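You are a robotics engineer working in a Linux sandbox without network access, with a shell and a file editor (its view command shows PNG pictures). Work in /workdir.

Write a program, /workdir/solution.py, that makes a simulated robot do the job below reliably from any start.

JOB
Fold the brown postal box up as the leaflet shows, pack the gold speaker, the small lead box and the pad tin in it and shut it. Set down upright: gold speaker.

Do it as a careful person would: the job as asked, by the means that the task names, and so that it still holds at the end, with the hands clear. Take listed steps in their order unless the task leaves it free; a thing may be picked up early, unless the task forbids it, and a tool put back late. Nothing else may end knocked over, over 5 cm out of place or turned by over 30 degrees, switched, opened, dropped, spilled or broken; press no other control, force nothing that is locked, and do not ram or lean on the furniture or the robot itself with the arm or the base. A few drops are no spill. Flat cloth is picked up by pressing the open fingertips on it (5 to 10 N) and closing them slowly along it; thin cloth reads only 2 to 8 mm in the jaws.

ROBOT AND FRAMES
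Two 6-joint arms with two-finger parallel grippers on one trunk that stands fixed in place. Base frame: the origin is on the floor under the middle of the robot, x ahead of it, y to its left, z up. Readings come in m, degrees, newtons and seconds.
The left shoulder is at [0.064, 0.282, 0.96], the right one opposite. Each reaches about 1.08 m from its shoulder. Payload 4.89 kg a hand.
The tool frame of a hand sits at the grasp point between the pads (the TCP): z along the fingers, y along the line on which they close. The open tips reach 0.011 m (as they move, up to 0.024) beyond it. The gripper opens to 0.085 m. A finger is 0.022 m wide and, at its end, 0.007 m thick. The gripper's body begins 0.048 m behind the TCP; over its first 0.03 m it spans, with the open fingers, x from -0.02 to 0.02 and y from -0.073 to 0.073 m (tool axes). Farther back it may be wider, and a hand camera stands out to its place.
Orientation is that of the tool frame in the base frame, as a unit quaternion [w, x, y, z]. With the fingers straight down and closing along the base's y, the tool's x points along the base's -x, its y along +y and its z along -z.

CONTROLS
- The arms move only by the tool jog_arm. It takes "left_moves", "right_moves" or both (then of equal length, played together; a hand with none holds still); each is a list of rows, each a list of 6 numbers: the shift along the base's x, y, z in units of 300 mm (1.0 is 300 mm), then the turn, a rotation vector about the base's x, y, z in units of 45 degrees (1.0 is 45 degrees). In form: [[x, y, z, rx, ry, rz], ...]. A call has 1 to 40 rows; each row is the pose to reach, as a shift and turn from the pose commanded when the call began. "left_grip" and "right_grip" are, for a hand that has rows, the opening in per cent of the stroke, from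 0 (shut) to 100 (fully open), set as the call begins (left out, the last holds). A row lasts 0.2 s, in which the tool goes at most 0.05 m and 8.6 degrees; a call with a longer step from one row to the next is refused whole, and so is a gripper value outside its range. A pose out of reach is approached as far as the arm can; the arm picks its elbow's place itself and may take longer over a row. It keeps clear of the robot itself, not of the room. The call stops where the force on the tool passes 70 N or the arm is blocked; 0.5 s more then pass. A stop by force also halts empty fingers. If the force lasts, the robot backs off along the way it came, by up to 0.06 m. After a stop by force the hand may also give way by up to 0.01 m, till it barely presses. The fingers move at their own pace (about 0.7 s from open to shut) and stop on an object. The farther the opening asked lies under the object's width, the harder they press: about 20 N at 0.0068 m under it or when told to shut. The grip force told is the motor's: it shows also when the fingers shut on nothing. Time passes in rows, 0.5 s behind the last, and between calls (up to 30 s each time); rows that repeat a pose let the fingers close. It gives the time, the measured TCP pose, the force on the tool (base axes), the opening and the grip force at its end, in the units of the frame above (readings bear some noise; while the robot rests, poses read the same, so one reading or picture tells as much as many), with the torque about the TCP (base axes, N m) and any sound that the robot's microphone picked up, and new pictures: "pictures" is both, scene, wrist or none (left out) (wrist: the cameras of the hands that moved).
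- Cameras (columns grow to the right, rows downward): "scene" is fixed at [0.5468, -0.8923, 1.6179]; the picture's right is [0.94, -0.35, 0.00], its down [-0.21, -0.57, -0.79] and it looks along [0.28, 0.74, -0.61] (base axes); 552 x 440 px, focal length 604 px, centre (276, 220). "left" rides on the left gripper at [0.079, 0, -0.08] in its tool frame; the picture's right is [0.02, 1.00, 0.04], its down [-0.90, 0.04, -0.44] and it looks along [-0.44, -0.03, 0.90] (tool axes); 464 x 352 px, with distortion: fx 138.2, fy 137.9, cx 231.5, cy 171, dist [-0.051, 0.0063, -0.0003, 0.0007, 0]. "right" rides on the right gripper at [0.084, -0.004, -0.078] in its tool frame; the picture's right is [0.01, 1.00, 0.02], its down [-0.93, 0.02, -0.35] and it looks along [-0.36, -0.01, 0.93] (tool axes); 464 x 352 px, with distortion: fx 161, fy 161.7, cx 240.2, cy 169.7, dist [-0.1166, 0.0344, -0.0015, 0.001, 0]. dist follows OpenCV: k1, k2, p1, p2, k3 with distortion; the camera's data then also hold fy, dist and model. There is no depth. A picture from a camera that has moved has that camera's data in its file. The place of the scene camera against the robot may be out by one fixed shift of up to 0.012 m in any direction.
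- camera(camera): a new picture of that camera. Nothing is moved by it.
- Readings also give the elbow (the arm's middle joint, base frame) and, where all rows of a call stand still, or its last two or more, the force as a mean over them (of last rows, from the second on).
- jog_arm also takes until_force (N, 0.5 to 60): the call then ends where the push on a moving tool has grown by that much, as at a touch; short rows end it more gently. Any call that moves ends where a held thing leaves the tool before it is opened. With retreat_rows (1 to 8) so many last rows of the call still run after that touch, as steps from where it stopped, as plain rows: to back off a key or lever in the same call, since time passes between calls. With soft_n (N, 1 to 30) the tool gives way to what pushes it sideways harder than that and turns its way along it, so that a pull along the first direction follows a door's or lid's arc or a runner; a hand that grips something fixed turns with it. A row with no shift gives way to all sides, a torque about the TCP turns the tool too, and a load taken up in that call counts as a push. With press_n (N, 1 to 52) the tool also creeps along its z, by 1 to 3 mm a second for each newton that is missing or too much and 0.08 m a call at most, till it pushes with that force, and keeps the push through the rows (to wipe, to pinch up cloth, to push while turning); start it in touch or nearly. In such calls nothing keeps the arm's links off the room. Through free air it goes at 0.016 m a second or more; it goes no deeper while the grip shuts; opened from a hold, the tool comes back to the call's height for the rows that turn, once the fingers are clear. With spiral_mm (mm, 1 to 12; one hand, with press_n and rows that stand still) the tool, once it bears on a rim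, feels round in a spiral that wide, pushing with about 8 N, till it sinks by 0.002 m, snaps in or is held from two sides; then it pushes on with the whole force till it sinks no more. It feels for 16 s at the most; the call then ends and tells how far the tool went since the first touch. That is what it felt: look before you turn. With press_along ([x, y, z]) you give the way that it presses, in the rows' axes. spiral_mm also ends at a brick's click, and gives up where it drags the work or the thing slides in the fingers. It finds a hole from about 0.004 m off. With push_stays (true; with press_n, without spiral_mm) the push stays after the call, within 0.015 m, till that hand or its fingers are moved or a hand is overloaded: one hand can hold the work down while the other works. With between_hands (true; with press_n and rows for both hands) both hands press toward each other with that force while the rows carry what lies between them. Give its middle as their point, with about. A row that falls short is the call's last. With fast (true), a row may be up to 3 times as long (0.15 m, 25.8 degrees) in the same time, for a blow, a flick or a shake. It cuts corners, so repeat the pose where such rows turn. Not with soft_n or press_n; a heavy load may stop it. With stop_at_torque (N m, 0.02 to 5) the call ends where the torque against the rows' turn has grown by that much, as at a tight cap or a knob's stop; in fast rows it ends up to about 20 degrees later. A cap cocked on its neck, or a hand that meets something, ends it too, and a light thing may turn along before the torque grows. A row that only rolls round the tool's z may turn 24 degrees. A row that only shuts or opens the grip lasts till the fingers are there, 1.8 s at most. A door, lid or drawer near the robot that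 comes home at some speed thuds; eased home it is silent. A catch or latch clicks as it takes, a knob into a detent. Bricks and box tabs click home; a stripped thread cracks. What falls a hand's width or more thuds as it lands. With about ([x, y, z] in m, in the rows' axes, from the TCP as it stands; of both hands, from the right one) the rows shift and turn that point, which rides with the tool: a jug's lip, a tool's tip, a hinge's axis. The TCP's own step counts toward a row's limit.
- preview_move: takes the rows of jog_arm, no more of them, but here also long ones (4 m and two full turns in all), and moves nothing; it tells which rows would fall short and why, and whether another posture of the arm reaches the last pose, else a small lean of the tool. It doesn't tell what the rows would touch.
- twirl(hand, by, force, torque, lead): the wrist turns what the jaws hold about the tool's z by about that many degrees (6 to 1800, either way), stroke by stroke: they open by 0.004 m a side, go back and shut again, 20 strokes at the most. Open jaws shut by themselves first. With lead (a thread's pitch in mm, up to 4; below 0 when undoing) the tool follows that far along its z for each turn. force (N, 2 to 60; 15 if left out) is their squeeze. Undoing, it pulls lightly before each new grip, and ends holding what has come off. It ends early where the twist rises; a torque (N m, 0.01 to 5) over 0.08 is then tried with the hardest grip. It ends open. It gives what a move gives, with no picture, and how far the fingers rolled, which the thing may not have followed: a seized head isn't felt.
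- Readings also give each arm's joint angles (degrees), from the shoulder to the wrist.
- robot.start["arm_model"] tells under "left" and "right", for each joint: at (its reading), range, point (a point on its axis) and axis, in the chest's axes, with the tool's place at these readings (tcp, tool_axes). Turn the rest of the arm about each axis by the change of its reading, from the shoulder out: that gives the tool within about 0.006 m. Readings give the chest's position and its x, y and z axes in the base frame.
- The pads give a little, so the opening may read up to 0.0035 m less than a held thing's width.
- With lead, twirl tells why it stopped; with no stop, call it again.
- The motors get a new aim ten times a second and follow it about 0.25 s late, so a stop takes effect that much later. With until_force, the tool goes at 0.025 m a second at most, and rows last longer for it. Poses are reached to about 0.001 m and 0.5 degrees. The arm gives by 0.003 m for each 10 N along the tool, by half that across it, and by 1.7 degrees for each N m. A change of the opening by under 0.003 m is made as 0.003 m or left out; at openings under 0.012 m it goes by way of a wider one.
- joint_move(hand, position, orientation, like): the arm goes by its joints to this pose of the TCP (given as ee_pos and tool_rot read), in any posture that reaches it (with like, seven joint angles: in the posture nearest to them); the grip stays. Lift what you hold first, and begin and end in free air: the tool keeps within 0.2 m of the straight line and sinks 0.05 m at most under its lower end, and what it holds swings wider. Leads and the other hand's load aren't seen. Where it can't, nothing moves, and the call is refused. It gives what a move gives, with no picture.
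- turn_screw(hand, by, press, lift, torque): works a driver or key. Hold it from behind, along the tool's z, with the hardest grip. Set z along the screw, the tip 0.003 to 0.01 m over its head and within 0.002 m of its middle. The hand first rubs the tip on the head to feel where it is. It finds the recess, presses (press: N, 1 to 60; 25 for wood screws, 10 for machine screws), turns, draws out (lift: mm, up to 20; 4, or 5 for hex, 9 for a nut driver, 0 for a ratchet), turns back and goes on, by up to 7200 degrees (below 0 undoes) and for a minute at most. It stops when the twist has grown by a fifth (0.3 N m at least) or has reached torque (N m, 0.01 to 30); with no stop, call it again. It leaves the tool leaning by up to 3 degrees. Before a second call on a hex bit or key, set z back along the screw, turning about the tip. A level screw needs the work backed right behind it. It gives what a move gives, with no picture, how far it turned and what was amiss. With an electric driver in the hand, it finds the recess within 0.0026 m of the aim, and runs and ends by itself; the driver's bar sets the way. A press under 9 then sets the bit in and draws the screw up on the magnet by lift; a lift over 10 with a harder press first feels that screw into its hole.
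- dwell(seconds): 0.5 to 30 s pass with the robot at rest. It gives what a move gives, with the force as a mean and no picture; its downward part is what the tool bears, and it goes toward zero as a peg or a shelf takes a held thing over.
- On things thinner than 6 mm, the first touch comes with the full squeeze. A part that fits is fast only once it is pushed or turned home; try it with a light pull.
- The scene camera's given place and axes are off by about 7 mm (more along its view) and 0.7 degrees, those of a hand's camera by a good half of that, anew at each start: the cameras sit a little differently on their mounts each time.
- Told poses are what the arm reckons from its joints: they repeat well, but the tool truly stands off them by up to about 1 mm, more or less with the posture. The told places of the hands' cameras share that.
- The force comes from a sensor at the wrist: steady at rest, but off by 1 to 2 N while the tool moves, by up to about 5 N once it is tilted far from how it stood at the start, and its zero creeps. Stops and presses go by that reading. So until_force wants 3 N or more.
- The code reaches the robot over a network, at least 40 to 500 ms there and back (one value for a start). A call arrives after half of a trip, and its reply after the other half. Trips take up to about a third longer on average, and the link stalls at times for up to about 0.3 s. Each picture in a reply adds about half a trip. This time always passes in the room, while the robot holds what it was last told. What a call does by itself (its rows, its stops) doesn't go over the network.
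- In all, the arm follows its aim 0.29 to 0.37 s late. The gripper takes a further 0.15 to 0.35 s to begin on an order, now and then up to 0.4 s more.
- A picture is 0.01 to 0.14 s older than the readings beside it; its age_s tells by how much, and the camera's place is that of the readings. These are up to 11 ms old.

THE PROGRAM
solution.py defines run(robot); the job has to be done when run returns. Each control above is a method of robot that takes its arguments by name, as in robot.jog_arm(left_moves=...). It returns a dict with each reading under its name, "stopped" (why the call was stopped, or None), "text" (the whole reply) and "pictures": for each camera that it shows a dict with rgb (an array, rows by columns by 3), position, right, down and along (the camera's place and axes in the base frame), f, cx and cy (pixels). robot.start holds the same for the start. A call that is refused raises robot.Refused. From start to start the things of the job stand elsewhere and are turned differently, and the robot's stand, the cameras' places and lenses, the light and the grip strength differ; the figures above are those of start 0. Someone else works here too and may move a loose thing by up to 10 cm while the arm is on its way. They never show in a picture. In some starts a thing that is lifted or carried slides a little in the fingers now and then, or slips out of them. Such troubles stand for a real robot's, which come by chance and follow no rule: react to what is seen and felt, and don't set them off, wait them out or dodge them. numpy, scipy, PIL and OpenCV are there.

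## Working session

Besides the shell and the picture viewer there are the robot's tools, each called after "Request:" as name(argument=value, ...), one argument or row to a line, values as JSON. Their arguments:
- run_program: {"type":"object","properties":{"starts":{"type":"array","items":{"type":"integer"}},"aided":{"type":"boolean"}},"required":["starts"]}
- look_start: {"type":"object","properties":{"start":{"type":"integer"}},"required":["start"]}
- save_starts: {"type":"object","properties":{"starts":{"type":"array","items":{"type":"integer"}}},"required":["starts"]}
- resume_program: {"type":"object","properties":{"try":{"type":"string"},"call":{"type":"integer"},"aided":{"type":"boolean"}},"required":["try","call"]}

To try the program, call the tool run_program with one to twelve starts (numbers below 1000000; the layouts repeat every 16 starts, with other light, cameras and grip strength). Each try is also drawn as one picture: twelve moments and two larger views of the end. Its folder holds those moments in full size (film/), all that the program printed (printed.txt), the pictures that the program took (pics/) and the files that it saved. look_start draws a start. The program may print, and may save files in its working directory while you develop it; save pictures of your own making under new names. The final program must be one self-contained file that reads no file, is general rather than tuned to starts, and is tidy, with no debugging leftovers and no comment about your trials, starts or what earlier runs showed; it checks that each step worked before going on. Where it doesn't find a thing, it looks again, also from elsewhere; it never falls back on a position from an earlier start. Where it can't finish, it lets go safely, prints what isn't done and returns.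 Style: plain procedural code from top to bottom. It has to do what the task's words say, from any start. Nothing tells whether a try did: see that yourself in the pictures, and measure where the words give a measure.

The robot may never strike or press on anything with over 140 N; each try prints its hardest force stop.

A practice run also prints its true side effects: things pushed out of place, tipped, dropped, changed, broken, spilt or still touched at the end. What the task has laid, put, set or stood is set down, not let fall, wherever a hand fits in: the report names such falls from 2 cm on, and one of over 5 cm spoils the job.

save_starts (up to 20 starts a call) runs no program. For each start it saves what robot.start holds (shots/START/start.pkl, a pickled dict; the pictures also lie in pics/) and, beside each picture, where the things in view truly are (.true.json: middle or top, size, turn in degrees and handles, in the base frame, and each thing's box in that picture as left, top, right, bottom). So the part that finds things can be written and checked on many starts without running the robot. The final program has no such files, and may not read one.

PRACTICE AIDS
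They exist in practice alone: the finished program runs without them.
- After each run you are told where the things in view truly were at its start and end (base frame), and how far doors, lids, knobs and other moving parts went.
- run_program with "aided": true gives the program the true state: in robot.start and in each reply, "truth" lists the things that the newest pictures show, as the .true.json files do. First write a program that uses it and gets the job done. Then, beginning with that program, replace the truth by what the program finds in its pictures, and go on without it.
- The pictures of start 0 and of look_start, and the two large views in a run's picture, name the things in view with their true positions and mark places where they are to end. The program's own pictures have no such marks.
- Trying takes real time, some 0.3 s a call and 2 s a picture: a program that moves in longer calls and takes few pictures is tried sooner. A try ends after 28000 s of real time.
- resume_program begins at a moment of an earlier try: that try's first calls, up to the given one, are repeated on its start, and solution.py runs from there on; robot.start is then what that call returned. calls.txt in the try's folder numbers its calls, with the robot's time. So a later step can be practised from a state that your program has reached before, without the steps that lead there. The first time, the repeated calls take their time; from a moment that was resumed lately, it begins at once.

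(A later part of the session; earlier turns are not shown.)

Request:
run_program(
  starts=[17,19,20,21,22,7,24,26,27,28,29,31],
  aided=true,
)

```text
start 17: the program ran to its end; ended at 736 s after 302 calls; force stops 0; side effects: none; picture: runs/039_start17/film.png
truly, at the start (base frame, m): brown postal box middle [0.489, 0.056, 0.744], turned -64.0 degrees; gold speaker middle [0.48, -0.19, 0.772], turned 146.0 degrees; brown postal box inside top [0.49, 0.057, 0.745], turned -64.0 degrees; small lead box middle [0.564, -0.212, 0.761], turned -76.0 degrees; pad tin middle [0.642, -0.177, 0.759], turned -130.0 degrees; brown postal box left back ear middle [0.511, 0.219, 0.744], turned to 0.0 degrees (shut 90.0, open 0.0); brown postal box left side middle [0.429, 0.179, 0.744], turned to -0.0 degrees (shut 90.0, open 0.0); brown postal box left lid wing middle [0.608, 0.251, 0.744], turned to 0.0 degrees (shut 90.0, open 0.0); brown postal box back wall middle [0.576, 0.098, 0.744], turned to -0.0 degrees (shut 90.0, open 0.0); order tray middle [0.569, -0.187, 0.748], turned 107.0 degrees; brown postal box lid middle [0.659, 0.138, 0.744], turned to -0.0 degrees (shut 90.0, open 0.0); brown postal box left front ear middle [0.345, 0.139, 0.744], turned to -0.0 degrees (shut 90.0, open 0.0); brown postal box lid flap middle [0.737, 0.176, 0.744], turned to -0.0 degrees (shut 90.0, open 0.0); brown postal box front wall middle [0.401, 0.014, 0.744], turned to -0.0 degrees (shut 90.0, open 0.0); brown postal box right back ear middle [0.63, -0.027, 0.744], turned to 0.0 degrees (shut 90.0, open 0.0); brown postal box wall top middle [0.37, -0.001, 0.744], turned to 0.0 degrees (shut 90.0, open 0.0)
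truly, at the end (base frame, m): brown postal box wall top middle [0.526, 0.075, 0.807], turned to 89.4 degrees (shut 90.0, open 0.0); brown postal box front wall middle [0.526, 0.071, 0.776], turned to 89.6 degrees (shut 90.0, open 0.0); brown postal box inner wall middle [0.526, 0.078, 0.776], turned to 90.0 degrees (shut 90.0, open 0.0); brown postal box lid flap middle [0.526, 0.082, 0.776], turned to 87.7 degrees (shut 90.0, open 0.0); brown postal box lid middle [0.529, 0.142, 0.805], turned to 92.4 degrees (shut 90.0, open 0.0); brown postal box right side middle [0.634, 0.132, 0.776], turned to 89.5 degrees (shut 90.0, open 0.0); brown postal box back wall middle [0.532, 0.202, 0.776], turned to 89.5 degrees (shut 90.0, open 0.0); brown postal box left lid wing middle [0.431, 0.145, 0.782], turned to 96.7 degrees (shut 90.0, open 0.0); brown postal box left side middle [0.424, 0.142, 0.776], turned to 89.5 degrees (shut 90.0, open 0.0); order tray middle [0.569, -0.187, 0.748], turned 107.0 degrees; postal box leaflet middle [0.905, 0.081, 0.875], turned -96.0 degrees
truly, parts that move: brown postal box left back ear turns from 90 (shut) to 0 (open) degrees: 0 at the start, -71.3 to 155.7 on the way, 89.6 at the end; brown postal box left side turns from 90 (shut) to 0 (open) degrees: -0 at the start, -0 to 159.2 on the way, 89.5 at the end; brown postal box left lid wing turns from 90 (shut) to 0 (open) degrees: 0 at the start, 0 to 172 on the way, 96.7 at the end; brown postal box back wall turns from 90 (shut) to 0 (open) degrees: -0 at the start, -1.1 to 90.4 on the way, 89.5 at the end; brown postal box lid turns from 90 (shut) to 0 (open) degrees: -0 at the start, -0.3 to 92.4 on the way, 92.4 at the end; brown postal box left front ear turns from 90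 (shut) to 0 (open) degrees: -0 at the start, -71.7 to 154.9 on the way, 89.6 at the end; brown postal box lid flap turns from 90 (shut) to 0 (open) degrees: -0 at the start, -18 to 110.6 on the way, 87.7 at the end; brown postal box front wall turns from 90 (shut) to 0 (open) degrees: -0 at the start, -0.7 to 90.5 on the way, 89.6 at the end

start 19: the program ran to its end; ended at 137 s after 77 calls; force stops 1, the hardest at 96 N; side effects: none; picture: runs/039_start19/film.png
truly, at the start (base frame, m): brown postal box middle [0.506, 0.142, 0.738], turned -58.0 degrees; gold speaker middle [0.364, -0.133, 0.766], turned -70.0 degrees; brown postal box inside top [0.507, 0.143, 0.74], turned -58.0 degrees; small lead box middle [0.436, -0.16, 0.756], turned 12.0 degrees; pad tin middle [0.523, -0.15, 0.752], turned 6.0 degrees; brown postal box lid middle [0.661, 0.239, 0.738], turned to -0.0 degrees (shut 90.0, open 0.0); brown postal box back wall middle [0.586, 0.192, 0.738], turned to -0.0 degrees (shut 90.0, open 0.0); brown postal box right lid wing middle [0.726, 0.14, 0.738], turned to 0.0 degrees (shut 90.0, open 0.0); brown postal box lid flap middle [0.733, 0.284, 0.738], turned to -0.0 degrees (shut 90.0, open 0.0); brown postal box right back ear middle [0.652, 0.079, 0.738], turned to 0.0 degrees (shut 90.0, open 0.0); brown postal box left lid wing middle [0.601, 0.341, 0.738], turned to 0.0 degrees (shut 90.0, open 0.0); postal box leaflet middle [0.922, 0.173, 0.87], turned -101.0 degrees; brown postal box left back ear middle [0.514, 0.301, 0.738], turned to 0.0 degrees (shut 90.0, open 0.0); spray bottle middle [0.839, -0.209, 0.872], turned -8.0 degrees; brown postal box right side middle [0.575, 0.031, 0.738], turned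 to -0.0 degrees (shut 90.0, open 0.0); brown postal box left side middle [0.436, 0.253, 0.738], turned to -0.0 degrees (shut 90.0, open 0.0)
truly, at the end (base frame, m): brown postal box middle [0.508, 0.16, 0.738], turned -23.0 degrees; gold speaker middle [0.364, -0.133, 0.766], turned -70.0 degrees; brown postal box inside top [0.509, 0.162, 0.74], turned -23.0 degrees; small lead box middle [0.436, -0.16, 0.756], turned 12.0 degrees; pad tin middle [0.523, -0.15, 0.752], turned 6.0 degrees; brown postal box lid middle [0.581, 0.329, 0.738], turned to -0.0 degrees (shut 90.0, open 0.0); brown postal box front wall middle [0.471, 0.073, 0.738], turned to -0.0 degrees (shut 90.0, open 0.0); brown postal box left lid wing middle [0.474, 0.378, 0.738], turned to 0.0 degrees (shut 90.0, open 0.0); brown postal box wall top middle [0.458, 0.043, 0.738], turned to -0.1 degrees (shut 90.0, open 0.0); brown postal box back wall middle [0.546, 0.247, 0.738], turned to 0.0 degrees (shut 90.0, open 0.0); brown postal box right front ear middle [0.592, 0.024, 0.739], turned to 1.0 degrees (shut 90.0, open 0.0); brown postal box left back ear middle [0.424, 0.295, 0.738], turned to 0.0 degrees (shut 90.0, open 0.0); brown postal box right side middle [0.629, 0.108, 0.738], turned to 0.0 degrees (shut 90.0, open 0.0); brown postal box inner wall middle [0.446, 0.014, 0.738], turned to 0.1 degrees (shut 90.0, open 0.0); brown postal box lid flap middle [0.614, 0.406, 0.738], turned to 0.1 degrees (shut 90.0, open 0.0); brown postal box right lid wing middle [0.691, 0.285, 0.738], turned to 0.1 degrees (shut 90.0, open 0.0)
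truly, parts that move: brown postal box lid turns from 90 (shut) to 0 (open) degrees: -0 at the start, -0 to 0.5 on the way, -0 at the end; brown postal box back wall turns from 90 (shut) to 0 (open) degrees: -0 at the start, -0 to -0 on the way, 0 at the end; brown postal box right lid wing turns from 90 (shut) to 0 (open) degrees: 0 at the start, 0 to 0.1 on the way, 0.1 at the end; brown postal box lid flap turns from 90 (shut) to 0 (open) degrees: -0 at the start, -0 to 0.1 on the way, 0.1 at the end; brown postal box right back ear turns from 90 (shut) to 0 (open) degrees: 0 at the start, 0 to 0 on the way, 0 at the end; brown postal box left lid wing turns from 90 (shut) to 0 (open) degrees: 0 at the start, -0.6 to 0.1 on the way, 0 at the end; brown postal box left back ear turns from 90 (shut) to 0 (open) degrees: 0 at the start, 0 to 0 on the way, 0 at the end; brown postal box right side turns from 90 (shut) to 0 (open) degrees: -0 at the start, -0.2 to -0 on the way, 0 at the end
Not done: lay it ready, raise the sides, turn the ears in, roll and lock the front wall, raise the back wall, fold the lid's wings and flap, pack the items, shut the lid, end

start 20: the program ran to its end; ended at 717 s after 307 calls; force stops 1, the hardest at 70 N; side effects: order lead broken; picture: runs/039_start20/film.png
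truly, at the start (base frame, m): brown postal box middle [0.503, 0.137, 0.748], turned -81.0 degrees; gold speaker middle [0.526, -0.134, 0.777], turned -94.0 degrees; brown postal box inside top [0.505, 0.137, 0.75], turned -81.0 degrees; small lead box middle [0.477, -0.213, 0.766], turned -127.0 degrees; pad tin middle [0.455, -0.267, 0.762], turned -150.0 degrees; brown postal box left lid wing middle [0.681, 0.284, 0.748], turned to 0.0 degrees (shut 90.0, open 0.0); brown postal box left back ear middle [0.576, 0.28, 0.748], turned to 0.0 degrees (shut 90.0, open 0.0); spray bottle middle [0.687, -0.329, 0.881], turned -142.0 degrees; brown postal box lid middle [0.697, 0.168, 0.748], turned to -0.0 degrees (shut 90.0, open 0.0); brown postal box back wall middle [0.603, 0.153, 0.748], turned to -0.0 degrees (shut 90.0, open 0.0); brown postal box left side middle [0.483, 0.265, 0.748], turned to -0.0 degrees (shut 90.0, open 0.0); brown postal box lid flap middle [0.786, 0.182, 0.748], turned to -0.0 degrees (shut 90.0, open 0.0); order tray middle [0.492, -0.196, 0.753], turned -20.0 degrees; brown postal box right lid wing middle [0.719, 0.053, 0.748], turned to 0.0 degrees (shut 90.0, open 0.0); brown postal box right back ear middle [0.618, 0.024, 0.748], turned to 0.0 degrees (shut 90.0, open 0.0); brown postal box left front ear middle [0.389, 0.25, 0.748], turned to -0.0 degrees (shut 90.0, open 0.0)
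truly, at the end (base frame, m): brown postal box middle [0.528, 0.194, 0.748], turned -3.0 degrees; brown postal box wall top middle [0.525, 0.128, 0.812], turned to 89.8 degrees (shut 90.0, open 0.0); brown postal box front wall middle [0.524, 0.125, 0.78], turned to 89.6 degrees (shut 90.0, open 0.0); brown postal box inner wall middle [0.525, 0.132, 0.78], turned to 89.6 degrees (shut 90.0, open 0.0); brown postal box lid flap middle [0.525, 0.136, 0.782], turned to 87.0 degrees (shut 90.0, open 0.0); brown postal box lid middle [0.528, 0.201, 0.811], turned to 92.9 degrees (shut 90.0, open 0.0); brown postal box right side middle [0.626, 0.189, 0.78], turned to 89.6 degrees (shut 90.0, open 0.0); brown postal box back wall middle [0.532, 0.263, 0.78], turned to 88.1 degrees (shut 90.0, open 0.0); brown postal box left lid wing middle [0.437, 0.203, 0.787], turned to 95.6 degrees (shut 90.0, open 0.0); brown postal box left side middle [0.43, 0.199, 0.78], turned to 89.6 degrees (shut 90.0, open 0.0); order tray middle [0.495, -0.187, 0.753], turned -19.0 degrees; postal box leaflet middle [0.936, 0.12, 0.879], turned -82.0 degrees; spray bottle middle [0.687, -0.329, 0.881], turned -142.0 degrees
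truly, parts that move: brown postal box left lid wing turns from 90 (shut) to 0 (open) degrees: 0 at the start, -0.1 to 171.9 on the way, 95.6 at the end; brown postal box left back ear turns from 90 (shut) to 0 (open) degrees: 0 at the start, -72.3 to 155.1 on the way, 89.5 at the end; brown postal box lid turns from 90 (shut) to 0 (open) degrees: -0 at the start, -0.7 to 92.9 on the way, 92.9 at the end; brown postal box back wall turns from 90 (shut) to 0 (open) degrees: -0 at the start, -0.7 to 90.4 on the way, 88.1 at the end; brown postal box left side turns from 90 (shut) to 0 (open) degrees: -0 at the start, -0 to 159.5 on the way, 89.6 at the end; brown postal box lid flap turns from 90 (shut) to 0 (open) degrees: -0 at the start, -18.7 to 111.8 on the way, 87 at the end; brown postal box right lid wing turns from 90 (shut) to 0 (open) degrees: 0 at the start, 0 to 172 on the way, 96.8 at the end; brown postal box right back ear turns from 90 (shut) to 0 (open) degrees: 0 at the start, -71.7 to 154.3 on the way, 89.5 at the end

start 21: the program ran to its end; ended at 134 s after 79 calls; force stops 0; side effects: post box is still touched; picture: runs/039_start21/film.png
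truly, at the start (base frame, m): brown postal box middle [0.449, 0.295, 0.733], turned -7.0 degrees; gold speaker middle [0.37, -0.054, 0.76], turned 20.0 degrees; brown postal box inside top [0.449, 0.296, 0.734], turned -7.0 degrees; small lead box middle [0.472, -0.065, 0.75], turned 177.0 degrees; pad tin middle [0.534, -0.055, 0.748], turned -69.0 degrees; brown postal box right lid wing middle [0.589, 0.473, 0.733], turned to 0.0 degrees (shut 90.0, open 0.0); brown postal box back wall middle [0.461, 0.392, 0.733], turned to -0.0 degrees (shut 90.0, open 0.0); brown postal box lid middle [0.472, 0.484, 0.733], turned to -0.0 degrees (shut 90.0, open 0.0); brown postal box right back ear middle [0.59, 0.37, 0.733], turned to 0.0 degrees (shut 90.0, open 0.0); brown postal box lid flap middle [0.482, 0.571, 0.733], turned to -0.0 degrees (shut 90.0, open 0.0); brown postal box right side middle [0.579, 0.279, 0.733], turned to -0.0 degrees (shut 90.0, open 0.0); brown postal box left lid wing middle [0.355, 0.501, 0.733], turned to 0.0 degrees (shut 90.0, open 0.0); brown postal box left back ear middle [0.33, 0.401, 0.733], turned to 0.0 degrees (shut 90.0, open 0.0); spray bottle middle [0.886, -0.078, 0.866], turned -83.0 degrees; brown postal box left side middle [0.318, 0.31, 0.733], turned to -0.0 degrees (shut 90.0, open 0.0); brown postal box right front ear middle [0.568, 0.187, 0.733], turned to -0.0 degrees (shut 90.0, open 0.0)
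truly, at the end (base frame, m): brown postal box middle [0.507, 0.273, 0.733], turned -1.0 degrees; gold speaker middle [0.37, -0.054, 0.76], turned 20.0 degrees; brown postal box inside top [0.507, 0.275, 0.734], turned -1.0 degrees; small lead box middle [0.472, -0.065, 0.75], turned 177.0 degrees; pad tin middle [0.534, -0.055, 0.748], turned -69.0 degrees; brown postal box front wall middle [0.505, 0.175, 0.733], turned to 0.0 degrees (shut 90.0, open 0.0); brown postal box wall top middle [0.504, 0.14, 0.733], turned to -0.0 degrees (shut 90.0, open 0.0); brown postal box inner wall middle [0.504, 0.105, 0.733], turned to 0.0 degrees (shut 90.0, open 0.0); brown postal box left front ear middle [0.378, 0.183, 0.749], turned to 0.0 degrees (shut 90.0, open 0.0); brown postal box right front ear middle [0.636, 0.179, 0.733], turned to 0.0 degrees (shut 90.0, open 0.0); brown postal box left side middle [0.379, 0.275, 0.749], turned to 29.1 degrees (shut 90.0, open 0.0); brown postal box right side middle [0.638, 0.271, 0.733], turned to 0.0 degrees (shut 90.0, open 0.0); brown postal box back wall middle [0.508, 0.371, 0.733], turned to -0.0 degrees (shut 90.0, open 0.0); brown postal box left back ear middle [0.381, 0.367, 0.749], turned to 0.0 degrees (shut 90.0, open 0.0); brown postal box right back ear middle [0.64, 0.363, 0.733], turned to 0.0 degrees (shut 90.0, open 0.0); brown postal box lid middle [0.51, 0.464, 0.733], turned to -0.0 degrees (shut 90.0, open 0.0)
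truly, parts that move: brown postal box right lid wing turns from 90 (shut) to 0 (open) degrees: 0 at the start, 0 to 0 on the way, 0 at the end; brown postal box back wall turns from 90 (shut) to 0 (open) degrees: -0 at the start, -0 to -0 on the way, -0 at the end; brown postal box lid turns from 90 (shut) to 0 (open) degrees: -0 at the start, -0 to -0 on the way, -0 at the end; brown postal box right back ear turns from 90 (shut) to 0 (open) degrees: 0 at the start, 0 to 0 on the way, 0 at the end; brown postal box lid flap turns from 90 (shut) to 0 (open) degrees: -0 at the start, -0 to -0 on the way, 0 at the end; brown postal box right side turns from 90 (shut) to 0 (open) degrees: -0 at the start, -0 to -0 on the way, 0 at the end; brown postal box left lid wing turns from 90 (shut) to 0 (open) degrees: 0 at the start, 0 to 0 on the way, 0 at the end; brown postal box left back ear turns from 90 (shut) to 0 (open) degrees: 0 at the start, 0 to 0 on the way, 0 at the end
Not done: raise the sides, turn the ears in, roll and lock the front wall, raise the back wall, fold the lid's wings and flap, pack the items, shut the lid, end

start 22: the program ran to its end; ended at 144 s after 87 calls; force stops 0; side effects: post box is still touched; picture: runs/039_start22/film.png
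truly, at the start (base frame, m): brown postal box middle [0.479, 0.227, 0.742], turned -106.0 degrees; gold speaker middle [0.584, -0.137, 0.768], turned 31.0 degrees; brown postal box inside top [0.481, 0.227, 0.743], turned -106.0 degrees; small lead box middle [0.534, -0.093, 0.759], turned 112.0 degrees; pad tin middle [0.448, -0.07, 0.756], turned -2.0 degrees; brown postal box left back ear middle [0.608, 0.329, 0.742], turned to 0.0 degrees (shut 90.0, open 0.0); brown postal box left lid wing middle [0.7, 0.288, 0.742], turned to 0.0 degrees (shut 90.0, open 0.0); brown postal box left side middle [0.517, 0.356, 0.742], turned to 0.0 degrees (shut 90.0, open 0.0); brown postal box back wall middle [0.574, 0.199, 0.742], turned to -0.0 degrees (shut 90.0, open 0.0); brown postal box lid middle [0.663, 0.173, 0.742], turned to -0.0 degrees (shut 90.0, open 0.0); order tray middle [0.524, -0.11, 0.746], turned -128.0 degrees; postal box leaflet middle [0.903, 0.305, 0.873], turned -82.0 degrees; brown postal box lid flap middle [0.748, 0.148, 0.742], turned to -0.0 degrees (shut 90.0, open 0.0); brown postal box left front ear middle [0.425, 0.383, 0.742], turned to -0.0 degrees (shut 90.0, open 0.0); spray bottle middle [0.801, -0.327, 0.875], turned -148.0 degrees; brown postal box front wall middle [0.385, 0.255, 0.742], turned to -0.0 degrees (shut 90.0, open 0.0)
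truly, at the end (base frame, m): brown postal box middle [0.51, 0.261, 0.742], turned -3.0 degrees; gold speaker middle [0.584, -0.137, 0.768], turned 31.0 degrees; brown postal box inside top [0.51, 0.262, 0.743], turned -3.0 degrees; brown postal box front wall middle [0.504, 0.162, 0.742], turned to 0.0 degrees (shut 90.0, open 0.0); brown postal box wall top middle [0.502, 0.129, 0.742], turned to 0.0 degrees (shut 90.0, open 0.0); brown postal box inner wall middle [0.501, 0.096, 0.742], turned to 0.0 degrees (shut 90.0, open 0.0); brown postal box left front ear middle [0.375, 0.171, 0.757], turned to 0.0 degrees (shut 90.0, open 0.0); brown postal box right front ear middle [0.638, 0.157, 0.742], turned to 0.0 degrees (shut 90.0, open 0.0); brown postal box left side middle [0.38, 0.268, 0.757], turned to 29.5 degrees (shut 90.0, open 0.0); brown postal box right side middle [0.643, 0.253, 0.742], turned to 0.0 degrees (shut 90.0, open 0.0); brown postal box back wall middle [0.515, 0.359, 0.742], turned to 0.0 degrees (shut 90.0, open 0.0); brown postal box left back ear middle [0.385, 0.362, 0.757], turned to 0.0 degrees (shut 90.0, open 0.0); brown postal box right back ear middle [0.648, 0.348, 0.742], turned to 0.0 degrees (shut 90.0, open 0.0); brown postal box lid middle [0.52, 0.452, 0.742], turned to -0.0 degrees (shut 90.0, open 0.0); brown postal box left lid wing middle [0.399, 0.461, 0.742], turned to 0.0 degrees (shut 90.0, open 0.0); brown postal box right lid wing middle [0.641, 0.448, 0.742], turned to 0.0 degrees (shut 90.0, open 0.0)
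truly, parts that move: brown postal box left back ear turns from 90 (shut) to 0 (open) degrees: 0 at the start, 0 to 0 on the way, 0 at the end; brown postal box left lid wing turns from 90 (shut) to 0 (open) degrees: 0 at the start, 0 to 0 on the way, 0 at the end; brown postal box left side turns from 90 (shut) to 0 (open) degrees: 0 at the start, 0 to 60.5 on the way, 29.5 at the end; brown postal box back wall turns from 90 (shut) to 0 (open) degrees: -0 at the start, -0 to -0 on the way, 0 at the end; brown postal box lid turns from 90 (shut) to 0 (open) degrees: -0 at the start, -0 to -0 on the way, -0 at the end; brown postal box lid flap turns from 90 (shut) to 0 (open) degrees: -0 at the start, -0 to -0 on the way, 0 at the end; brown postal box left front ear turns from 90 (shut) to 0 (open) degrees: -0 at the start, -0 to -0 on the way, 0 at the end; brown postal box front wall turns from 90 (shut) to 0 (open) degrees: -0 at the start, -0 to -0 on the way, 0 at the end
Not done: raise the sides, turn the ears in, roll and lock the front wall, raise the back wall, fold the lid's wings and flap, pack the items, shut the lid, end

start 7: the program ran to its end; ended at 675 s after 346 calls; force stops 0; side effects: none; picture: runs/039_start7/film.png
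truly, at the start (base frame, m): brown postal box middle [0.567, 0.203, 0.734], turned -160.0 degrees; gold speaker middle [0.42, -0.053, 0.762], turned 83.0 degrees; brown postal box inside top [0.568, 0.202, 0.736], turned -160.0 degrees; small lead box middle [0.419, -0.131, 0.752], turned -157.0 degrees; pad tin middle [0.476, -0.195, 0.75], turned -88.0 degrees; brown postal box left front ear middle [0.651, 0.336, 0.734], turned to -0.0 degrees (shut 90.0, open 0.0); brown postal box lid flap middle [0.667, -0.07, 0.734], turned to -0.0 degrees (shut 90.0, open 0.0); brown postal box left side middle [0.684, 0.246, 0.734], turned to -0.0 degrees (shut 90.0, open 0.0); order tray middle [0.442, -0.134, 0.739], turned 24.0 degrees; brown postal box right lid wing middle [0.532, -0.025, 0.734], turned to 0.0 degrees (shut 90.0, open 0.0); brown postal box front wall middle [0.532, 0.299, 0.734], turned to -0.0 degrees (shut 90.0, open 0.0); brown postal box wall top middle [0.521, 0.332, 0.734], turned to 0.0 degrees (shut 90.0, open 0.0); brown postal box inner wall middle [0.509, 0.364, 0.734], turned to 0.0 degrees (shut 90.0, open 0.0); brown postal box lid middle [0.636, 0.017, 0.734], turned to -0.0 degrees (shut 90.0, open 0.0); brown postal box left back ear middle [0.717, 0.155, 0.734], turned to 0.0 degrees (shut 90.0, open 0.0); spray bottle middle [0.944, -0.308, 0.868], turned 75.0 degrees
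truly, at the end (base frame, m): brown postal box wall top middle [0.596, 0.128, 0.797], turned to 86.8 degrees (shut 90.0, open 0.0); brown postal box front wall middle [0.596, 0.125, 0.766], turned to 89.6 degrees (shut 90.0, open 0.0); brown postal box inner wall middle [0.596, 0.132, 0.767], turned to 92.5 degrees (shut 90.0, open 0.0); brown postal box lid flap middle [0.597, 0.137, 0.766], turned to 86.3 degrees (shut 90.0, open 0.0); brown postal box lid middle [0.598, 0.203, 0.795], turned to 93.6 degrees (shut 90.0, open 0.0); brown postal box right side middle [0.691, 0.193, 0.766], turned to 89.6 degrees (shut 90.0, open 0.0); brown postal box back wall middle [0.6, 0.267, 0.766], turned to 88.1 degrees (shut 90.0, open 0.0); brown postal box left lid wing middle [0.512, 0.203, 0.772], turned to 95.2 degrees (shut 90.0, open 0.0); brown postal box left side middle [0.505, 0.198, 0.766], turned to 89.6 degrees (shut 90.0, open 0.0); postal box leaflet middle [0.935, 0.066, 0.866], turned -104.0 degrees; order tray middle [0.442, -0.134, 0.739], turned 24.0 degrees
truly, parts that move: brown postal box left front ear turns from 90 (shut) to 0 (open) degrees: -0 at the start, -72.1 to 155.3 on the way, 89.6 at the end; brown postal box lid flap turns from 90 (shut) to 0 (open) degrees: -0 at the start, -21.1 to 109.1 on the way, 86.3 at the end; brown postal box left side turns from 90 (shut) to 0 (open) degrees: -0 at the start, -0 to 159.3 on the way, 89.6 at the end; brown postal box right lid wing turns from 90 (shut) to 0 (open) degrees: 0 at the start, 0 to 172 on the way, 95.2 at the end; brown postal box front wall turns from 90 (shut) to 0 (open) degrees: -0 at the start, -1.2 to 90.4 on the way, 89.6 at the end; brown postal box wall top turns from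 90 (shut) to 0 (open) degrees: 0 at the start, -0.7 to 91.9 on the way, 86.8 at the end; brown postal box inner wall turns from 90 (shut) to 0 (open) degrees: 0 at the start, 0 to 118.3 on the way, 92.5 at the end; brown postal box lid turns from 90 (shut) to 0 (open) degrees: -0 at the start, -0.2 to 93.6 on the way, 93.6 at the end

start 24: the program ran to its end; ended at 633 s after 314 calls; force stops 0; side effects: none; picture: runs/039_start24/film.png
truly, at the start (base frame, m): brown postal box middle [0.692, 0.125, 0.75], turned -83.0 degrees; gold speaker middle [0.824, -0.157, 0.778], turned -170.0 degrees; brown postal box inside top [0.694, 0.125, 0.752], turned -83.0 degrees; small lead box middle [0.974, -0.098, 0.768], turned 101.0 degrees; pad tin middle [0.876, -0.127, 0.765], turned 27.0 degrees; brown postal box inner wall middle [0.53, 0.106, 0.75], turned to -0.0 degrees (shut 90.0, open 0.0); brown postal box wall top middle [0.562, 0.11, 0.75], turned to -0.0 degrees (shut 90.0, open 0.0); brown postal box front wall middle [0.595, 0.114, 0.75], turned to -0.0 degrees (shut 90.0, open 0.0); brown postal box left front ear middle [0.582, 0.245, 0.75], turned to -0.0 degrees (shut 90.0, open 0.0); brown postal box left side middle [0.677, 0.257, 0.75], turned to -0.0 degrees (shut 90.0, open 0.0); brown postal box right front ear middle [0.613, -0.017, 0.75], turned to -0.0 degrees (shut 90.0, open 0.0); brown postal box right side middle [0.708, -0.006, 0.75], turned to -0.0 degrees (shut 90.0, open 0.0); brown postal box left back ear middle [0.769, 0.267, 0.75], turned to 0.0 degrees (shut 90.0, open 0.0); brown postal box back wall middle [0.789, 0.137, 0.75], turned to -0.0 degrees (shut 90.0, open 0.0); brown postal box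 right back ear middle [0.8, 0.005, 0.75], turned to 0.0 degrees (shut 90.0, open 0.0)
truly, at the end (base frame, m): brown postal box wall top middle [0.646, 0.096, 0.81], turned to 88.1 degrees (shut 90.0, open 0.0); brown postal box front wall middle [0.645, 0.093, 0.78], turned to 89.5 degrees (shut 90.0, open 0.0); brown postal box inner wall middle [0.646, 0.1, 0.781], turned to 91.2 degrees (shut 90.0, open 0.0); brown postal box lid flap middle [0.646, 0.105, 0.78], turned to 85.7 degrees (shut 90.0, open 0.0); brown postal box back wall middle [0.652, 0.229, 0.78], turned to 88.0 degrees (shut 90.0, open 0.0); brown postal box lid middle [0.649, 0.168, 0.808], turned to 94.1 degrees (shut 90.0, open 0.0); brown postal box right side middle [0.751, 0.156, 0.78], turned to 89.7 degrees (shut 90.0, open 0.0); brown postal box left lid wing middle [0.553, 0.17, 0.786], turned to 95.3 degrees (shut 90.0, open 0.0); brown postal box left side middle [0.546, 0.165, 0.78], turned to 89.7 degrees (shut 90.0, open 0.0); order tray middle [0.902, -0.13, 0.754], turned 100.0 degrees
truly, parts that move: brown postal box inner wall turns from 90 (shut) to 0 (open) degrees: -0 at the start, -0 to 120.8 on the way, 91.2 at the end; brown postal box wall top turns from 90 (shut) to 0 (open) degrees: -0 at the start, -0.2 to 93.1 on the way, 88.1 at the end; brown postal box front wall turns from 90 (shut) to 0 (open) degrees: -0 at the start, -2.2 to 90.4 on the way, 89.5 at the end; brown postal box left front ear turns from 90 (shut) to 0 (open) degrees: -0 at the start, -69.1 to 153.5 on the way, 89.6 at the end; brown postal box left side turns from 90 (shut) to 0 (open) degrees: -0 at the start, -0.1 to 158.3 on the way, 89.7 at the end; brown postal box right front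 ear turns from 90 (shut) to 0 (open) degrees: -0 at the start, -66.7 to 154.3 on the way, 89.6 at the end; brown postal box right side turns from 90 (shut) to 0 (open) degrees: -0 at the start, -0 to 157.8 on the way, 89.7 at the end; brown postal box left back ear turns from 90 (shut) to 0 (open) degrees: 0 at the start, -68.7 to 150.3 on the way, 89.5 at the end

start 26: the program ran to its end; ended at 548 s after 257 calls; force stops 0; side effects: post box is still touched; picture: runs/039_start26/film.png
truly, at the start (base frame, m): brown postal box middle [0.64, 0.178, 0.743], turned -110.0 degrees; gold speaker middle [0.588, -0.179, 0.77], turned 41.0 degrees; brown postal box inside top [0.642, 0.177, 0.745], turned -110.0 degrees; small lead box middle [0.59, -0.11, 0.761], turned 18.0 degrees; pad tin middle [0.623, -0.049, 0.757], turned -42.0 degrees; brown postal box left front ear middle [0.594, 0.33, 0.743], turned to -0.0 degrees (shut 90.0, open 0.0); brown postal box front wall middle [0.547, 0.212, 0.743], turned to -0.0 degrees (shut 90.0, open 0.0); brown postal box left side middle [0.684, 0.297, 0.743], turned to -0.0 degrees (shut 90.0, open 0.0); brown postal box wall top middle [0.516, 0.223, 0.743], turned to -0.0 degrees (shut 90.0, open 0.0); brown postal box inner wall middle [0.486, 0.234, 0.743], turned to 0.0 degrees (shut 90.0, open 0.0); brown postal box left back ear middle [0.774, 0.264, 0.743], turned to 0.0 degrees (shut 90.0, open 0.0); brown postal box back wall middle [0.733, 0.143, 0.743], turned to -0.0 degrees (shut 90.0, open 0.0); brown postal box right front ear middle [0.506, 0.091, 0.743], turned to -0.0 degrees (shut 90.0, open 0.0); brown postal box right side middle [0.596, 0.058, 0.743], turned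 to -0.0 degrees (shut 90.0, open 0.0); order tray middle [0.608, -0.12, 0.748], turned 152.0 degrees; brown postal box right back ear middle [0.686, 0.025, 0.743], turned to 0.0 degrees (shut 90.0, open 0.0)
truly, at the end (base frame, m): brown postal box middle [0.529, 0.247, 0.743], turned -1.0 degrees; gold speaker middle [0.588, -0.179, 0.77], turned 41.0 degrees; brown postal box inside top [0.529, 0.249, 0.745], turned -1.0 degrees; small lead box middle [0.59, -0.11, 0.761], turned 18.0 degrees; pad tin middle [0.623, -0.049, 0.757], turned -42.0 degrees; brown postal box back wall middle [0.531, 0.346, 0.743], turned to 0.0 degrees (shut 90.0, open 0.0); brown postal box right back ear middle [0.603, 0.316, 0.776], turned to 81.6 degrees (shut 90.0, open 0.0); brown postal box left back ear middle [0.459, 0.319, 0.776], turned to 81.2 degrees (shut 90.0, open 0.0); brown postal box inner wall middle [0.527, 0.132, 0.789], turned to 49.4 degrees (shut 90.0, open 0.0); brown postal box right side middle [0.631, 0.245, 0.773], turned to 82.9 degrees (shut 90.0, open 0.0); brown postal box left side middle [0.428, 0.249, 0.773], turned to 84.6 degrees (shut 90.0, open 0.0); brown postal box lid middle [0.533, 0.44, 0.743], turned to -0.0 degrees (shut 90.0, open 0.0); brown postal box wall top middle [0.526, 0.119, 0.761], turned to 55.8 degrees (shut 90.0, open 0.0); brown postal box right front ear middle [0.6, 0.177, 0.776], turned to 84.5 degrees (shut 90.0, open 0.0); brown postal box front wall middle [0.527, 0.149, 0.75], turned to 13.7 degrees (shut 90.0, open 0.0); brown postal box left front ear middle [0.456, 0.179, 0.776], turned to 82.5 degrees (shut 90.0, open 0.0)
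truly, parts that move: brown postal box left front ear turns from 90 (shut) to 0 (open) degrees: -0 at the start, -71.9 to 154 on the way, 82.5 at the end; brown postal box front wall turns from 90 (shut) to 0 (open) degrees: -0 at the start, -1 to 90.4 on the way, 13.7 at the end; brown postal box left side turns from 90 (shut) to 0 (open) degrees: -0 at the start, -0.2 to 159.1 on the way, 84.6 at the end; brown postal box wall top turns from 90 (shut) to 0 (open) degrees: -0 at the start, -0.2 to 97.8 on the way, 55.8 at the end; brown postal box inner wall turns from 90 (shut) to 0 (open) degrees: 0 at the start, 0 to 90.1 on the way, 49.4 at the end; brown postal box left back ear turns from 90 (shut) to 0 (open) degrees: 0 at the start, -71.5 to 152 on the way, 81.2 at the end; brown postal box back wall turns from 90 (shut) to 0 (open) degrees: -0 at the start, -1 to 1.4 on the way, 0 at the end; brown postal box right front ear turns from 90 (shut) to 0 (open) degrees: -0 at the start, -68.8 to 153.4 on the way, 84.5 at the end
Not done: roll and lock the front wall, raise the back wall, fold the lid's wings and flap, pack the items, shut the lid, end

start 27: the program ran to its end; ended at 668 s after 322 calls; force stops 0; side effects: order lead broken; picture: runs/039_start27/film.png
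truly, at the start (base frame, m): brown postal box middle [0.488, 0.158, 0.738], turned -129.0 degrees; gold speaker middle [0.538, -0.166, 0.764], turned -14.0 degrees; brown postal box inside top [0.489, 0.157, 0.739], turned -129.0 degrees; small lead box middle [0.479, -0.152, 0.755], turned 77.0 degrees; pad tin middle [0.415, -0.103, 0.752], turned 130.0 degrees; brown postal box left side middle [0.571, 0.262, 0.738], turned to 0.0 degrees (shut 90.0, open 0.0); brown postal box left back ear middle [0.644, 0.204, 0.738], turned to 0.0 degrees (shut 90.0, open 0.0); spray bottle middle [0.61, -0.425, 0.871], turned -81.0 degrees; brown postal box left front ear middle [0.496, 0.322, 0.738], turned to -0.0 degrees (shut 90.0, open 0.0); brown postal box left lid wing middle [0.712, 0.134, 0.738], turned to 0.0 degrees (shut 90.0, open 0.0); brown postal box back wall middle [0.563, 0.098, 0.738], turned to -0.0 degrees (shut 90.0, open 0.0); brown postal box front wall middle [0.412, 0.218, 0.738], turned to -0.0 degrees (shut 90.0, open 0.0); order tray middle [0.476, -0.136, 0.742], turned -123.0 degrees; brown postal box lid middle [0.635, 0.041, 0.738], turned to -0.0 degrees (shut 90.0, open 0.0); brown postal box wall top middle [0.387, 0.239, 0.738], turned to 0.0 degrees (shut 90.0, open 0.0); brown postal box right lid wing middle [0.562, -0.055, 0.738], turned to 0.0 degrees (shut 90.0, open 0.0)
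truly, at the end (base frame, m): brown postal box wall top middle [0.562, 0.124, 0.796], turned to 87.3 degrees (shut 90.0, open 0.0); brown postal box front wall middle [0.562, 0.12, 0.767], turned to 89.5 degrees (shut 90.0, open 0.0); brown postal box inner wall middle [0.562, 0.127, 0.768], turned to 92.0 degrees (shut 90.0, open 0.0); brown postal box lid flap middle [0.562, 0.132, 0.768], turned to 86.1 degrees (shut 90.0, open 0.0); brown postal box lid middle [0.564, 0.195, 0.794], turned to 93.8 degrees (shut 90.0, open 0.0); brown postal box right side middle [0.668, 0.184, 0.767], turned to 89.7 degrees (shut 90.0, open 0.0); brown postal box back wall middle [0.566, 0.256, 0.767], turned to 87.9 degrees (shut 90.0, open 0.0); brown postal box left lid wing middle [0.466, 0.196, 0.773], turned to 95.3 degrees (shut 90.0, open 0.0); brown postal box left side middle [0.46, 0.191, 0.767], turned to 89.7 degrees (shut 90.0, open 0.0); order tray middle [0.476, -0.135, 0.742], turned -123.0 degrees; postal box leaflet middle [0.917, 0.176, 0.869], turned -93.0 degrees
truly, parts that move: brown postal box left side turns from 90 (shut) to 0 (open) degrees: 0 at the start, 0 to 159 on the way, 89.7 at the end; brown postal box left back ear turns from 90 (shut) to 0 (open) degrees: 0 at the start, -71 to 152.3 on the way, 89.5 at the end; brown postal box left front ear turns from 90 (shut) to 0 (open) degrees: -0 at the start, -71 to 154.2 on the way, 89.6 at the end; brown postal box left lid wing turns from 90 (shut) to 0 (open) degrees: 0 at the start, 0 to 172 on the way, 95.3 at the end; brown postal box back wall turns from 90 (shut) to 0 (open) degrees: -0 at the start, -1.2 to 90.5 on the way, 87.9 at the end; brown postal box front wall turns from 90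 (shut) to 0 (open) degrees: -0 at the start, -1.1 to 90.4 on the way, 89.5 at the end; brown postal box lid turns from 90 (shut) to 0 (open) degrees: -0 at the start, -0.2 to 93.8 on the way, 93.8 at the end; brown postal box wall top turns from 90 (shut) to 0 (open) degrees: 0 at the start, -0.2 to 97.2 on the way, 87.3 at the end

start 28: the program ran to its end; ended at 185 s after 115 calls; force stops 0; side effects: post box is still touched; picture: runs/039_start28/film.png
truly, at the start (base frame, m): brown postal box middle [0.417, 0.247, 0.732], turned -96.0 degrees; gold speaker middle [0.583, -0.041, 0.76], turned -23.0 degrees; brown postal box inside top [0.419, 0.247, 0.733], turned -96.0 degrees; small lead box middle [0.484, -0.028, 0.75], turned -69.0 degrees; pad tin middle [0.433, -0.064, 0.747], turned -59.0 degrees; brown postal box left lid wing middle [0.61, 0.337, 0.732], turned to 0.0 degrees (shut 90.0, open 0.0); postal box leaflet middle [0.898, 0.344, 0.863], turned -101.0 degrees; brown postal box left back ear middle [0.518, 0.359, 0.732], turned to 0.0 degrees (shut 90.0, open 0.0); brown postal box lid flap middle [0.677, 0.219, 0.732], turned to -0.0 degrees (shut 90.0, open 0.0); brown postal box lid middle [0.595, 0.228, 0.732], turned to -0.0 degrees (shut 90.0, open 0.0); brown postal box left side middle [0.43, 0.369, 0.732], turned to -0.0 degrees (shut 90.0, open 0.0); brown postal box back wall middle [0.509, 0.237, 0.732], turned to -0.0 degrees (shut 90.0, open 0.0); order tray middle [0.499, -0.04, 0.737], turned -71.0 degrees; brown postal box right lid wing middle [0.586, 0.118, 0.732], turned to 0.0 degrees (shut 90.0, open 0.0); brown postal box left front ear middle [0.343, 0.378, 0.732], turned to -0.0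 degrees (shut 90.0, open 0.0); brown postal box right back ear middle [0.492, 0.116, 0.732], turned to 0.0 degrees (shut 90.0, open 0.0)
truly, at the end (base frame, m): brown postal box middle [0.511, 0.296, 0.732], turned -3.0 degrees; brown postal box inside top [0.511, 0.297, 0.733], turned -3.0 degrees; small lead box middle [0.484, -0.028, 0.75], turned -69.0 degrees; pad tin middle [0.433, -0.064, 0.747], turned -59.0 degrees; brown postal box front wall middle [0.505, 0.204, 0.732], turned to 0.0 degrees (shut 90.0, open 0.0); brown postal box wall top middle [0.503, 0.171, 0.732], turned to -0.0 degrees (shut 90.0, open 0.0); brown postal box inner wall middle [0.502, 0.139, 0.732], turned to 0.0 degrees (shut 90.0, open 0.0); brown postal box left front ear middle [0.387, 0.215, 0.747], turned to 0.1 degrees (shut 90.0, open 0.0); brown postal box right front ear middle [0.628, 0.201, 0.732], turned to 0.0 degrees (shut 90.0, open 0.0); brown postal box left side middle [0.392, 0.303, 0.747], turned to 29.9 degrees (shut 90.0, open 0.0); brown postal box right side middle [0.633, 0.288, 0.732], turned to 0.0 degrees (shut 90.0, open 0.0); brown postal box back wall middle [0.516, 0.388, 0.732], turned to 0.0 degrees (shut 90.0, open 0.0); brown postal box left back ear middle [0.398, 0.391, 0.747], turned to 0.0 degrees (shut 90.0, open 0.0); brown postal box right back ear middle [0.638, 0.377, 0.732], turned to 0.0 degrees (shut 90.0, open 0.0); brown postal box lid middle [0.521, 0.474, 0.732], turned to -0.0 degrees (shut 90.0, open 0.0); brown postal box right lid wing middle [0.631, 0.471, 0.732], turned to 0.0 degrees (shut 90.0, open 0.0)
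truly, parts that move: brown postal box left lid wing turns from 90 (shut) to 0 (open) degrees: 0 at the start, -0.1 to 0 on the way, 0 at the end; brown postal box left back ear turns from 90 (shut) to 0 (open) degrees: 0 at the start, 0 to 0 on the way, 0 at the end; brown postal box lid flap turns from 90 (shut) to 0 (open) degrees: -0 at the start, -0 to -0 on the way, 0 at the end; brown postal box lid turns from 90 (shut) to 0 (open) degrees: -0 at the start, -0 to 0.1 on the way, -0 at the end; brown postal box left side turns from 90 (shut) to 0 (open) degrees: -0 at the start, -0 to 61.5 on the way, 29.9 at the end; brown postal box back wall turns from 90 (shut) to 0 (open) degrees: -0 at the start, -0 to -0 on the way, 0 at the end; brown postal box right lid wing turns from 90 (shut) to 0 (open) degrees: 0 at the start, 0 to 0 on the way, 0 at the end; brown postal box left front ear turns from 90 (shut) to 0 (open) degrees: -0 at the start, -0 to 0.1 on the way, 0.1 at the end
Not done: raise the sides, turn the ears in, roll and lock the front wall, raise the back wall, fold the lid's wings and flap, pack the items, shut the lid, end

start 29: the program ran to its end; ended at 508 s after 245 calls; force stops 0; side effects: post box lid is still touched; picture: runs/039_start29/film.png
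truly, at the start (base frame, m): brown postal box middle [0.471, 0.124, 0.735], turned 1.0 degrees; gold speaker middle [0.519, -0.324, 0.762], turned 175.0 degrees; brown postal box inside top [0.471, 0.126, 0.737], turned 1.0 degrees; small lead box middle [0.567, -0.264, 0.752], turned 167.0 degrees; pad tin middle [0.578, -0.16, 0.749], turned 141.0 degrees; spray bottle middle [0.705, -0.524, 0.869], turned -171.0 degrees; order tray middle [0.559, -0.258, 0.739], turned 168.0 degrees; brown postal box right back ear middle [0.605, 0.222, 0.735], turned to 0.0 degrees (shut 90.0, open 0.0); brown postal box right side middle [0.607, 0.126, 0.735], turned to -0.0 degrees (shut 90.0, open 0.0); brown postal box back wall middle [0.47, 0.225, 0.735], turned to -0.0 degrees (shut 90.0, open 0.0); brown postal box right lid wing middle [0.591, 0.325, 0.735], turned to 0.0 degrees (shut 90.0, open 0.0); brown postal box lid middle [0.468, 0.32, 0.735], turned to -0.0 degrees (shut 90.0, open 0.0); brown postal box right front ear middle [0.608, 0.028, 0.735], turned to -0.0 degrees (shut 90.0, open 0.0); brown postal box front wall middle [0.473, 0.024, 0.735], turned to -0.0 degrees (shut 90.0, open 0.0); brown postal box wall top middle [0.473, -0.01, 0.735], turned to 0.0 degrees (shut 90.0, open 0.0); brown postal box lid flap middle [0.467, 0.41, 0.735], turned to -0.0 degrees (shut 90.0, open 0.0)
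truly, at the end (base frame, m): brown postal box middle [0.515, 0.149, 0.771], turned 0.0 degrees; gold speaker middle [0.519, -0.31, 0.762], turned 175.0 degrees; brown postal box back wall middle [0.514, 0.239, 0.735], turned to 30.6 degrees (shut 90.0, open 0.0); brown postal box lid middle [0.514, 0.334, 0.735], turned to 0.4 degrees (shut 90.0, open 0.0); brown postal box right back ear middle [0.59, 0.224, 0.762], turned to 84.1 degrees (shut 90.0, open 0.0); brown postal box left back ear middle [0.439, 0.224, 0.762], turned to 84.1 degrees (shut 90.0, open 0.0); brown postal box left lid wing middle [0.393, 0.337, 0.744], turned to 22.9 degrees (shut 90.0, open 0.0); brown postal box right lid wing middle [0.637, 0.338, 0.735], turned to 0.1 degrees (shut 90.0, open 0.0); brown postal box lid flap middle [0.514, 0.424, 0.743], turned to 16.4 degrees (shut 90.0, open 0.0); brown postal box right side middle [0.62, 0.165, 0.798], turned to 89.3 degrees (shut 90.0, open 0.0); brown postal box left side middle [0.409, 0.164, 0.798], turned to 89.3 degrees (shut 90.0, open 0.0); brown postal box inner wall middle [0.515, 0.111, 0.83], turned to 89.7 degrees (shut 90.0, open 0.0); brown postal box wall top middle [0.515, 0.123, 0.858], turned to 89.6 degrees (shut 90.0, open 0.0); brown postal box front wall middle [0.515, 0.105, 0.834], turned to 89.5 degrees (shut 90.0, open 0.0)
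truly, parts that move: brown postal box right back ear turns from 90 (shut) to 0 (open) degrees: 0 at the start, -68.9 to 154.5 on the way, 84.1 at the end; brown postal box right side turns from 90 (shut) to 0 (open) degrees: -0 at the start, -0 to 158.4 on the way, 89.3 at the end; brown postal box back wall turns from 90 (shut) to 0 (open) degrees: -0 at the start, -1 to 88.7 on the way, 30.6 at the end; brown postal box right lid wing turns from 90 (shut) to 0 (open) degrees: 0 at the start, 0 to 0.1 on the way, 0.1 at the end; brown postal box lid turns from 90 (shut) to 0 (open) degrees: -0 at the start, -0.1 to 9.3 on the way, 0.4 at the end; brown postal box right front ear turns from 90 (shut) to 0 (open) degrees: -0 at the start, -69.2 to 154.8 on the way, 89.6 at the end; brown postal box front wall turns from 90 (shut) to 0 (open) degrees: -0 at the start, -0.5 to 90.4 on the way, 89.5 at the end; brown postal box wall top turns from 90 (shut) to 0 (open) degrees: 0 at the start, -0.5 to 92.7 on the way, 89.6 at the end
Not done: fold the lid's wings and flap, pack the items, shut the lid, end

start 31: the program ran to its end; ended at 160 s after 84 calls; force stops 0; side effects: post box is still touched; picture: runs/039_start31/film.png
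truly, at the start (base frame, m): brown postal box middle [0.505, 0.265, 0.734], turned -64.0 degrees; gold speaker middle [0.596, -0.143, 0.76], turned -105.0 degrees; brown postal box inside top [0.507, 0.266, 0.735], turned -64.0 degrees; small lead box middle [0.566, -0.072, 0.751], turned 71.0 degrees; pad tin middle [0.562, 0.006, 0.749], turned -163.0 degrees; brown postal box back wall middle [0.595, 0.309, 0.734], turned to -0.0 degrees (shut 90.0, open 0.0); brown postal box lid middle [0.68, 0.35, 0.734], turned to -0.0 degrees (shut 90.0, open 0.0); brown postal box left back ear middle [0.533, 0.421, 0.734], turned to 0.0 degrees (shut 90.0, open 0.0); brown postal box left lid wing middle [0.632, 0.455, 0.734], turned to 0.0 degrees (shut 90.0, open 0.0); order tray middle [0.581, -0.087, 0.738], turned -170.0 degrees; brown postal box left side middle [0.449, 0.38, 0.734], turned to -0.0 degrees (shut 90.0, open 0.0); spray bottle middle [0.832, -0.267, 0.867], turned -165.0 degrees; brown postal box right back ear middle [0.646, 0.191, 0.734], turned to 0.0 degrees (shut 90.0, open 0.0); brown postal box right lid wing middle [0.733, 0.249, 0.734], turned to 0.0 degrees (shut 90.0, open 0.0); brown postal box lid flap middle [0.76, 0.39, 0.734], turned to -0.0 degrees (shut 90.0, open 0.0); brown postal box right side middle [0.562, 0.15, 0.734], turned to -0.0 degrees (shut 90.0, open 0.0)
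truly, at the end (base frame, m): brown postal box middle [0.527, 0.307, 0.734], turned -2.0 degrees; brown postal box inside top [0.527, 0.309, 0.735], turned -2.0 degrees; brown postal box front wall middle [0.523, 0.207, 0.734], turned to 0.0 degrees (shut 90.0, open 0.0); brown postal box wall top middle [0.522, 0.172, 0.734], turned to -0.1 degrees (shut 90.0, open 0.0); brown postal box inner wall middle [0.521, 0.137, 0.734], turned to 0.0 degrees (shut 90.0, open 0.0); brown postal box left front ear middle [0.398, 0.218, 0.746], turned to 0.0 degrees (shut 90.0, open 0.0); brown postal box right front ear middle [0.652, 0.208, 0.734], turned to 0.1 degrees (shut 90.0, open 0.0); brown postal box left side middle [0.402, 0.311, 0.746], turned to 23.0 degrees (shut 90.0, open 0.0); brown postal box right side middle [0.655, 0.302, 0.734], turned to 0.0 degrees (shut 90.0, open 0.0); brown postal box back wall middle [0.531, 0.406, 0.734], turned to 0.0 degrees (shut 90.0, open 0.0); brown postal box left back ear middle [0.405, 0.405, 0.746], turned to 0.0 degrees (shut 90.0, open 0.0); brown postal box right back ear middle [0.659, 0.396, 0.734], turned to 0.0 degrees (shut 90.0, open 0.0); brown postal box lid middle [0.534, 0.501, 0.734], turned to -0.0 degrees (shut 90.0, open 0.0); brown postal box right lid wing middle [0.65, 0.5, 0.734], turned to 0.0 degrees (shut 90.0, open 0.0); brown postal box left lid wing middle [0.419, 0.508, 0.734], turned to 0.0 degrees (shut 90.0, open 0.0); brown postal box lid flap middle [0.538, 0.59, 0.734], turned to 0.0 degrees (shut 90.0, open 0.0)
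truly, parts that move: brown postal box back wall turns from 90 (shut) to 0 (open) degrees: -0 at the start, -0 to -0 on the way, 0 at the end; brown postal box lid turns from 90 (shut) to 0 (open) degrees: -0 at the start, -0 to -0 on the way, -0 at the end; brown postal box left back ear turns from 90 (shut) to 0 (open) degrees: 0 at the start, 0 to 0 on the way, 0 at the end; brown postal box left lid wing turns from 90 (shut) to 0 (open) degrees: 0 at the start, 0 to 0 on the way, 0 at the end; brown postal box left side turns from 90 (shut) to 0 (open) degrees: -0 at the start, -0 to 52.5 on the way, 23 at the end; brown postal box right back ear turns from 90 (shut) to 0 (open) degrees: 0 at the start, 0 to 0 on the way, 0 at the end; brown postal box right lid wing turns from 90 (shut) to 0 (open) degrees: 0 at the start, 0 to 0 on the way, 0 at the end; brown postal box lid flap turns from 90 (shut) to 0 (open) degrees: -0 at the start, -0 to -0 on the way, 0 at the end
Not done: raise the sides, turn the ears in, roll and lock the front wall, raise the back wall, fold the lid's wings and flap, pack the items, shut the lid, end
```

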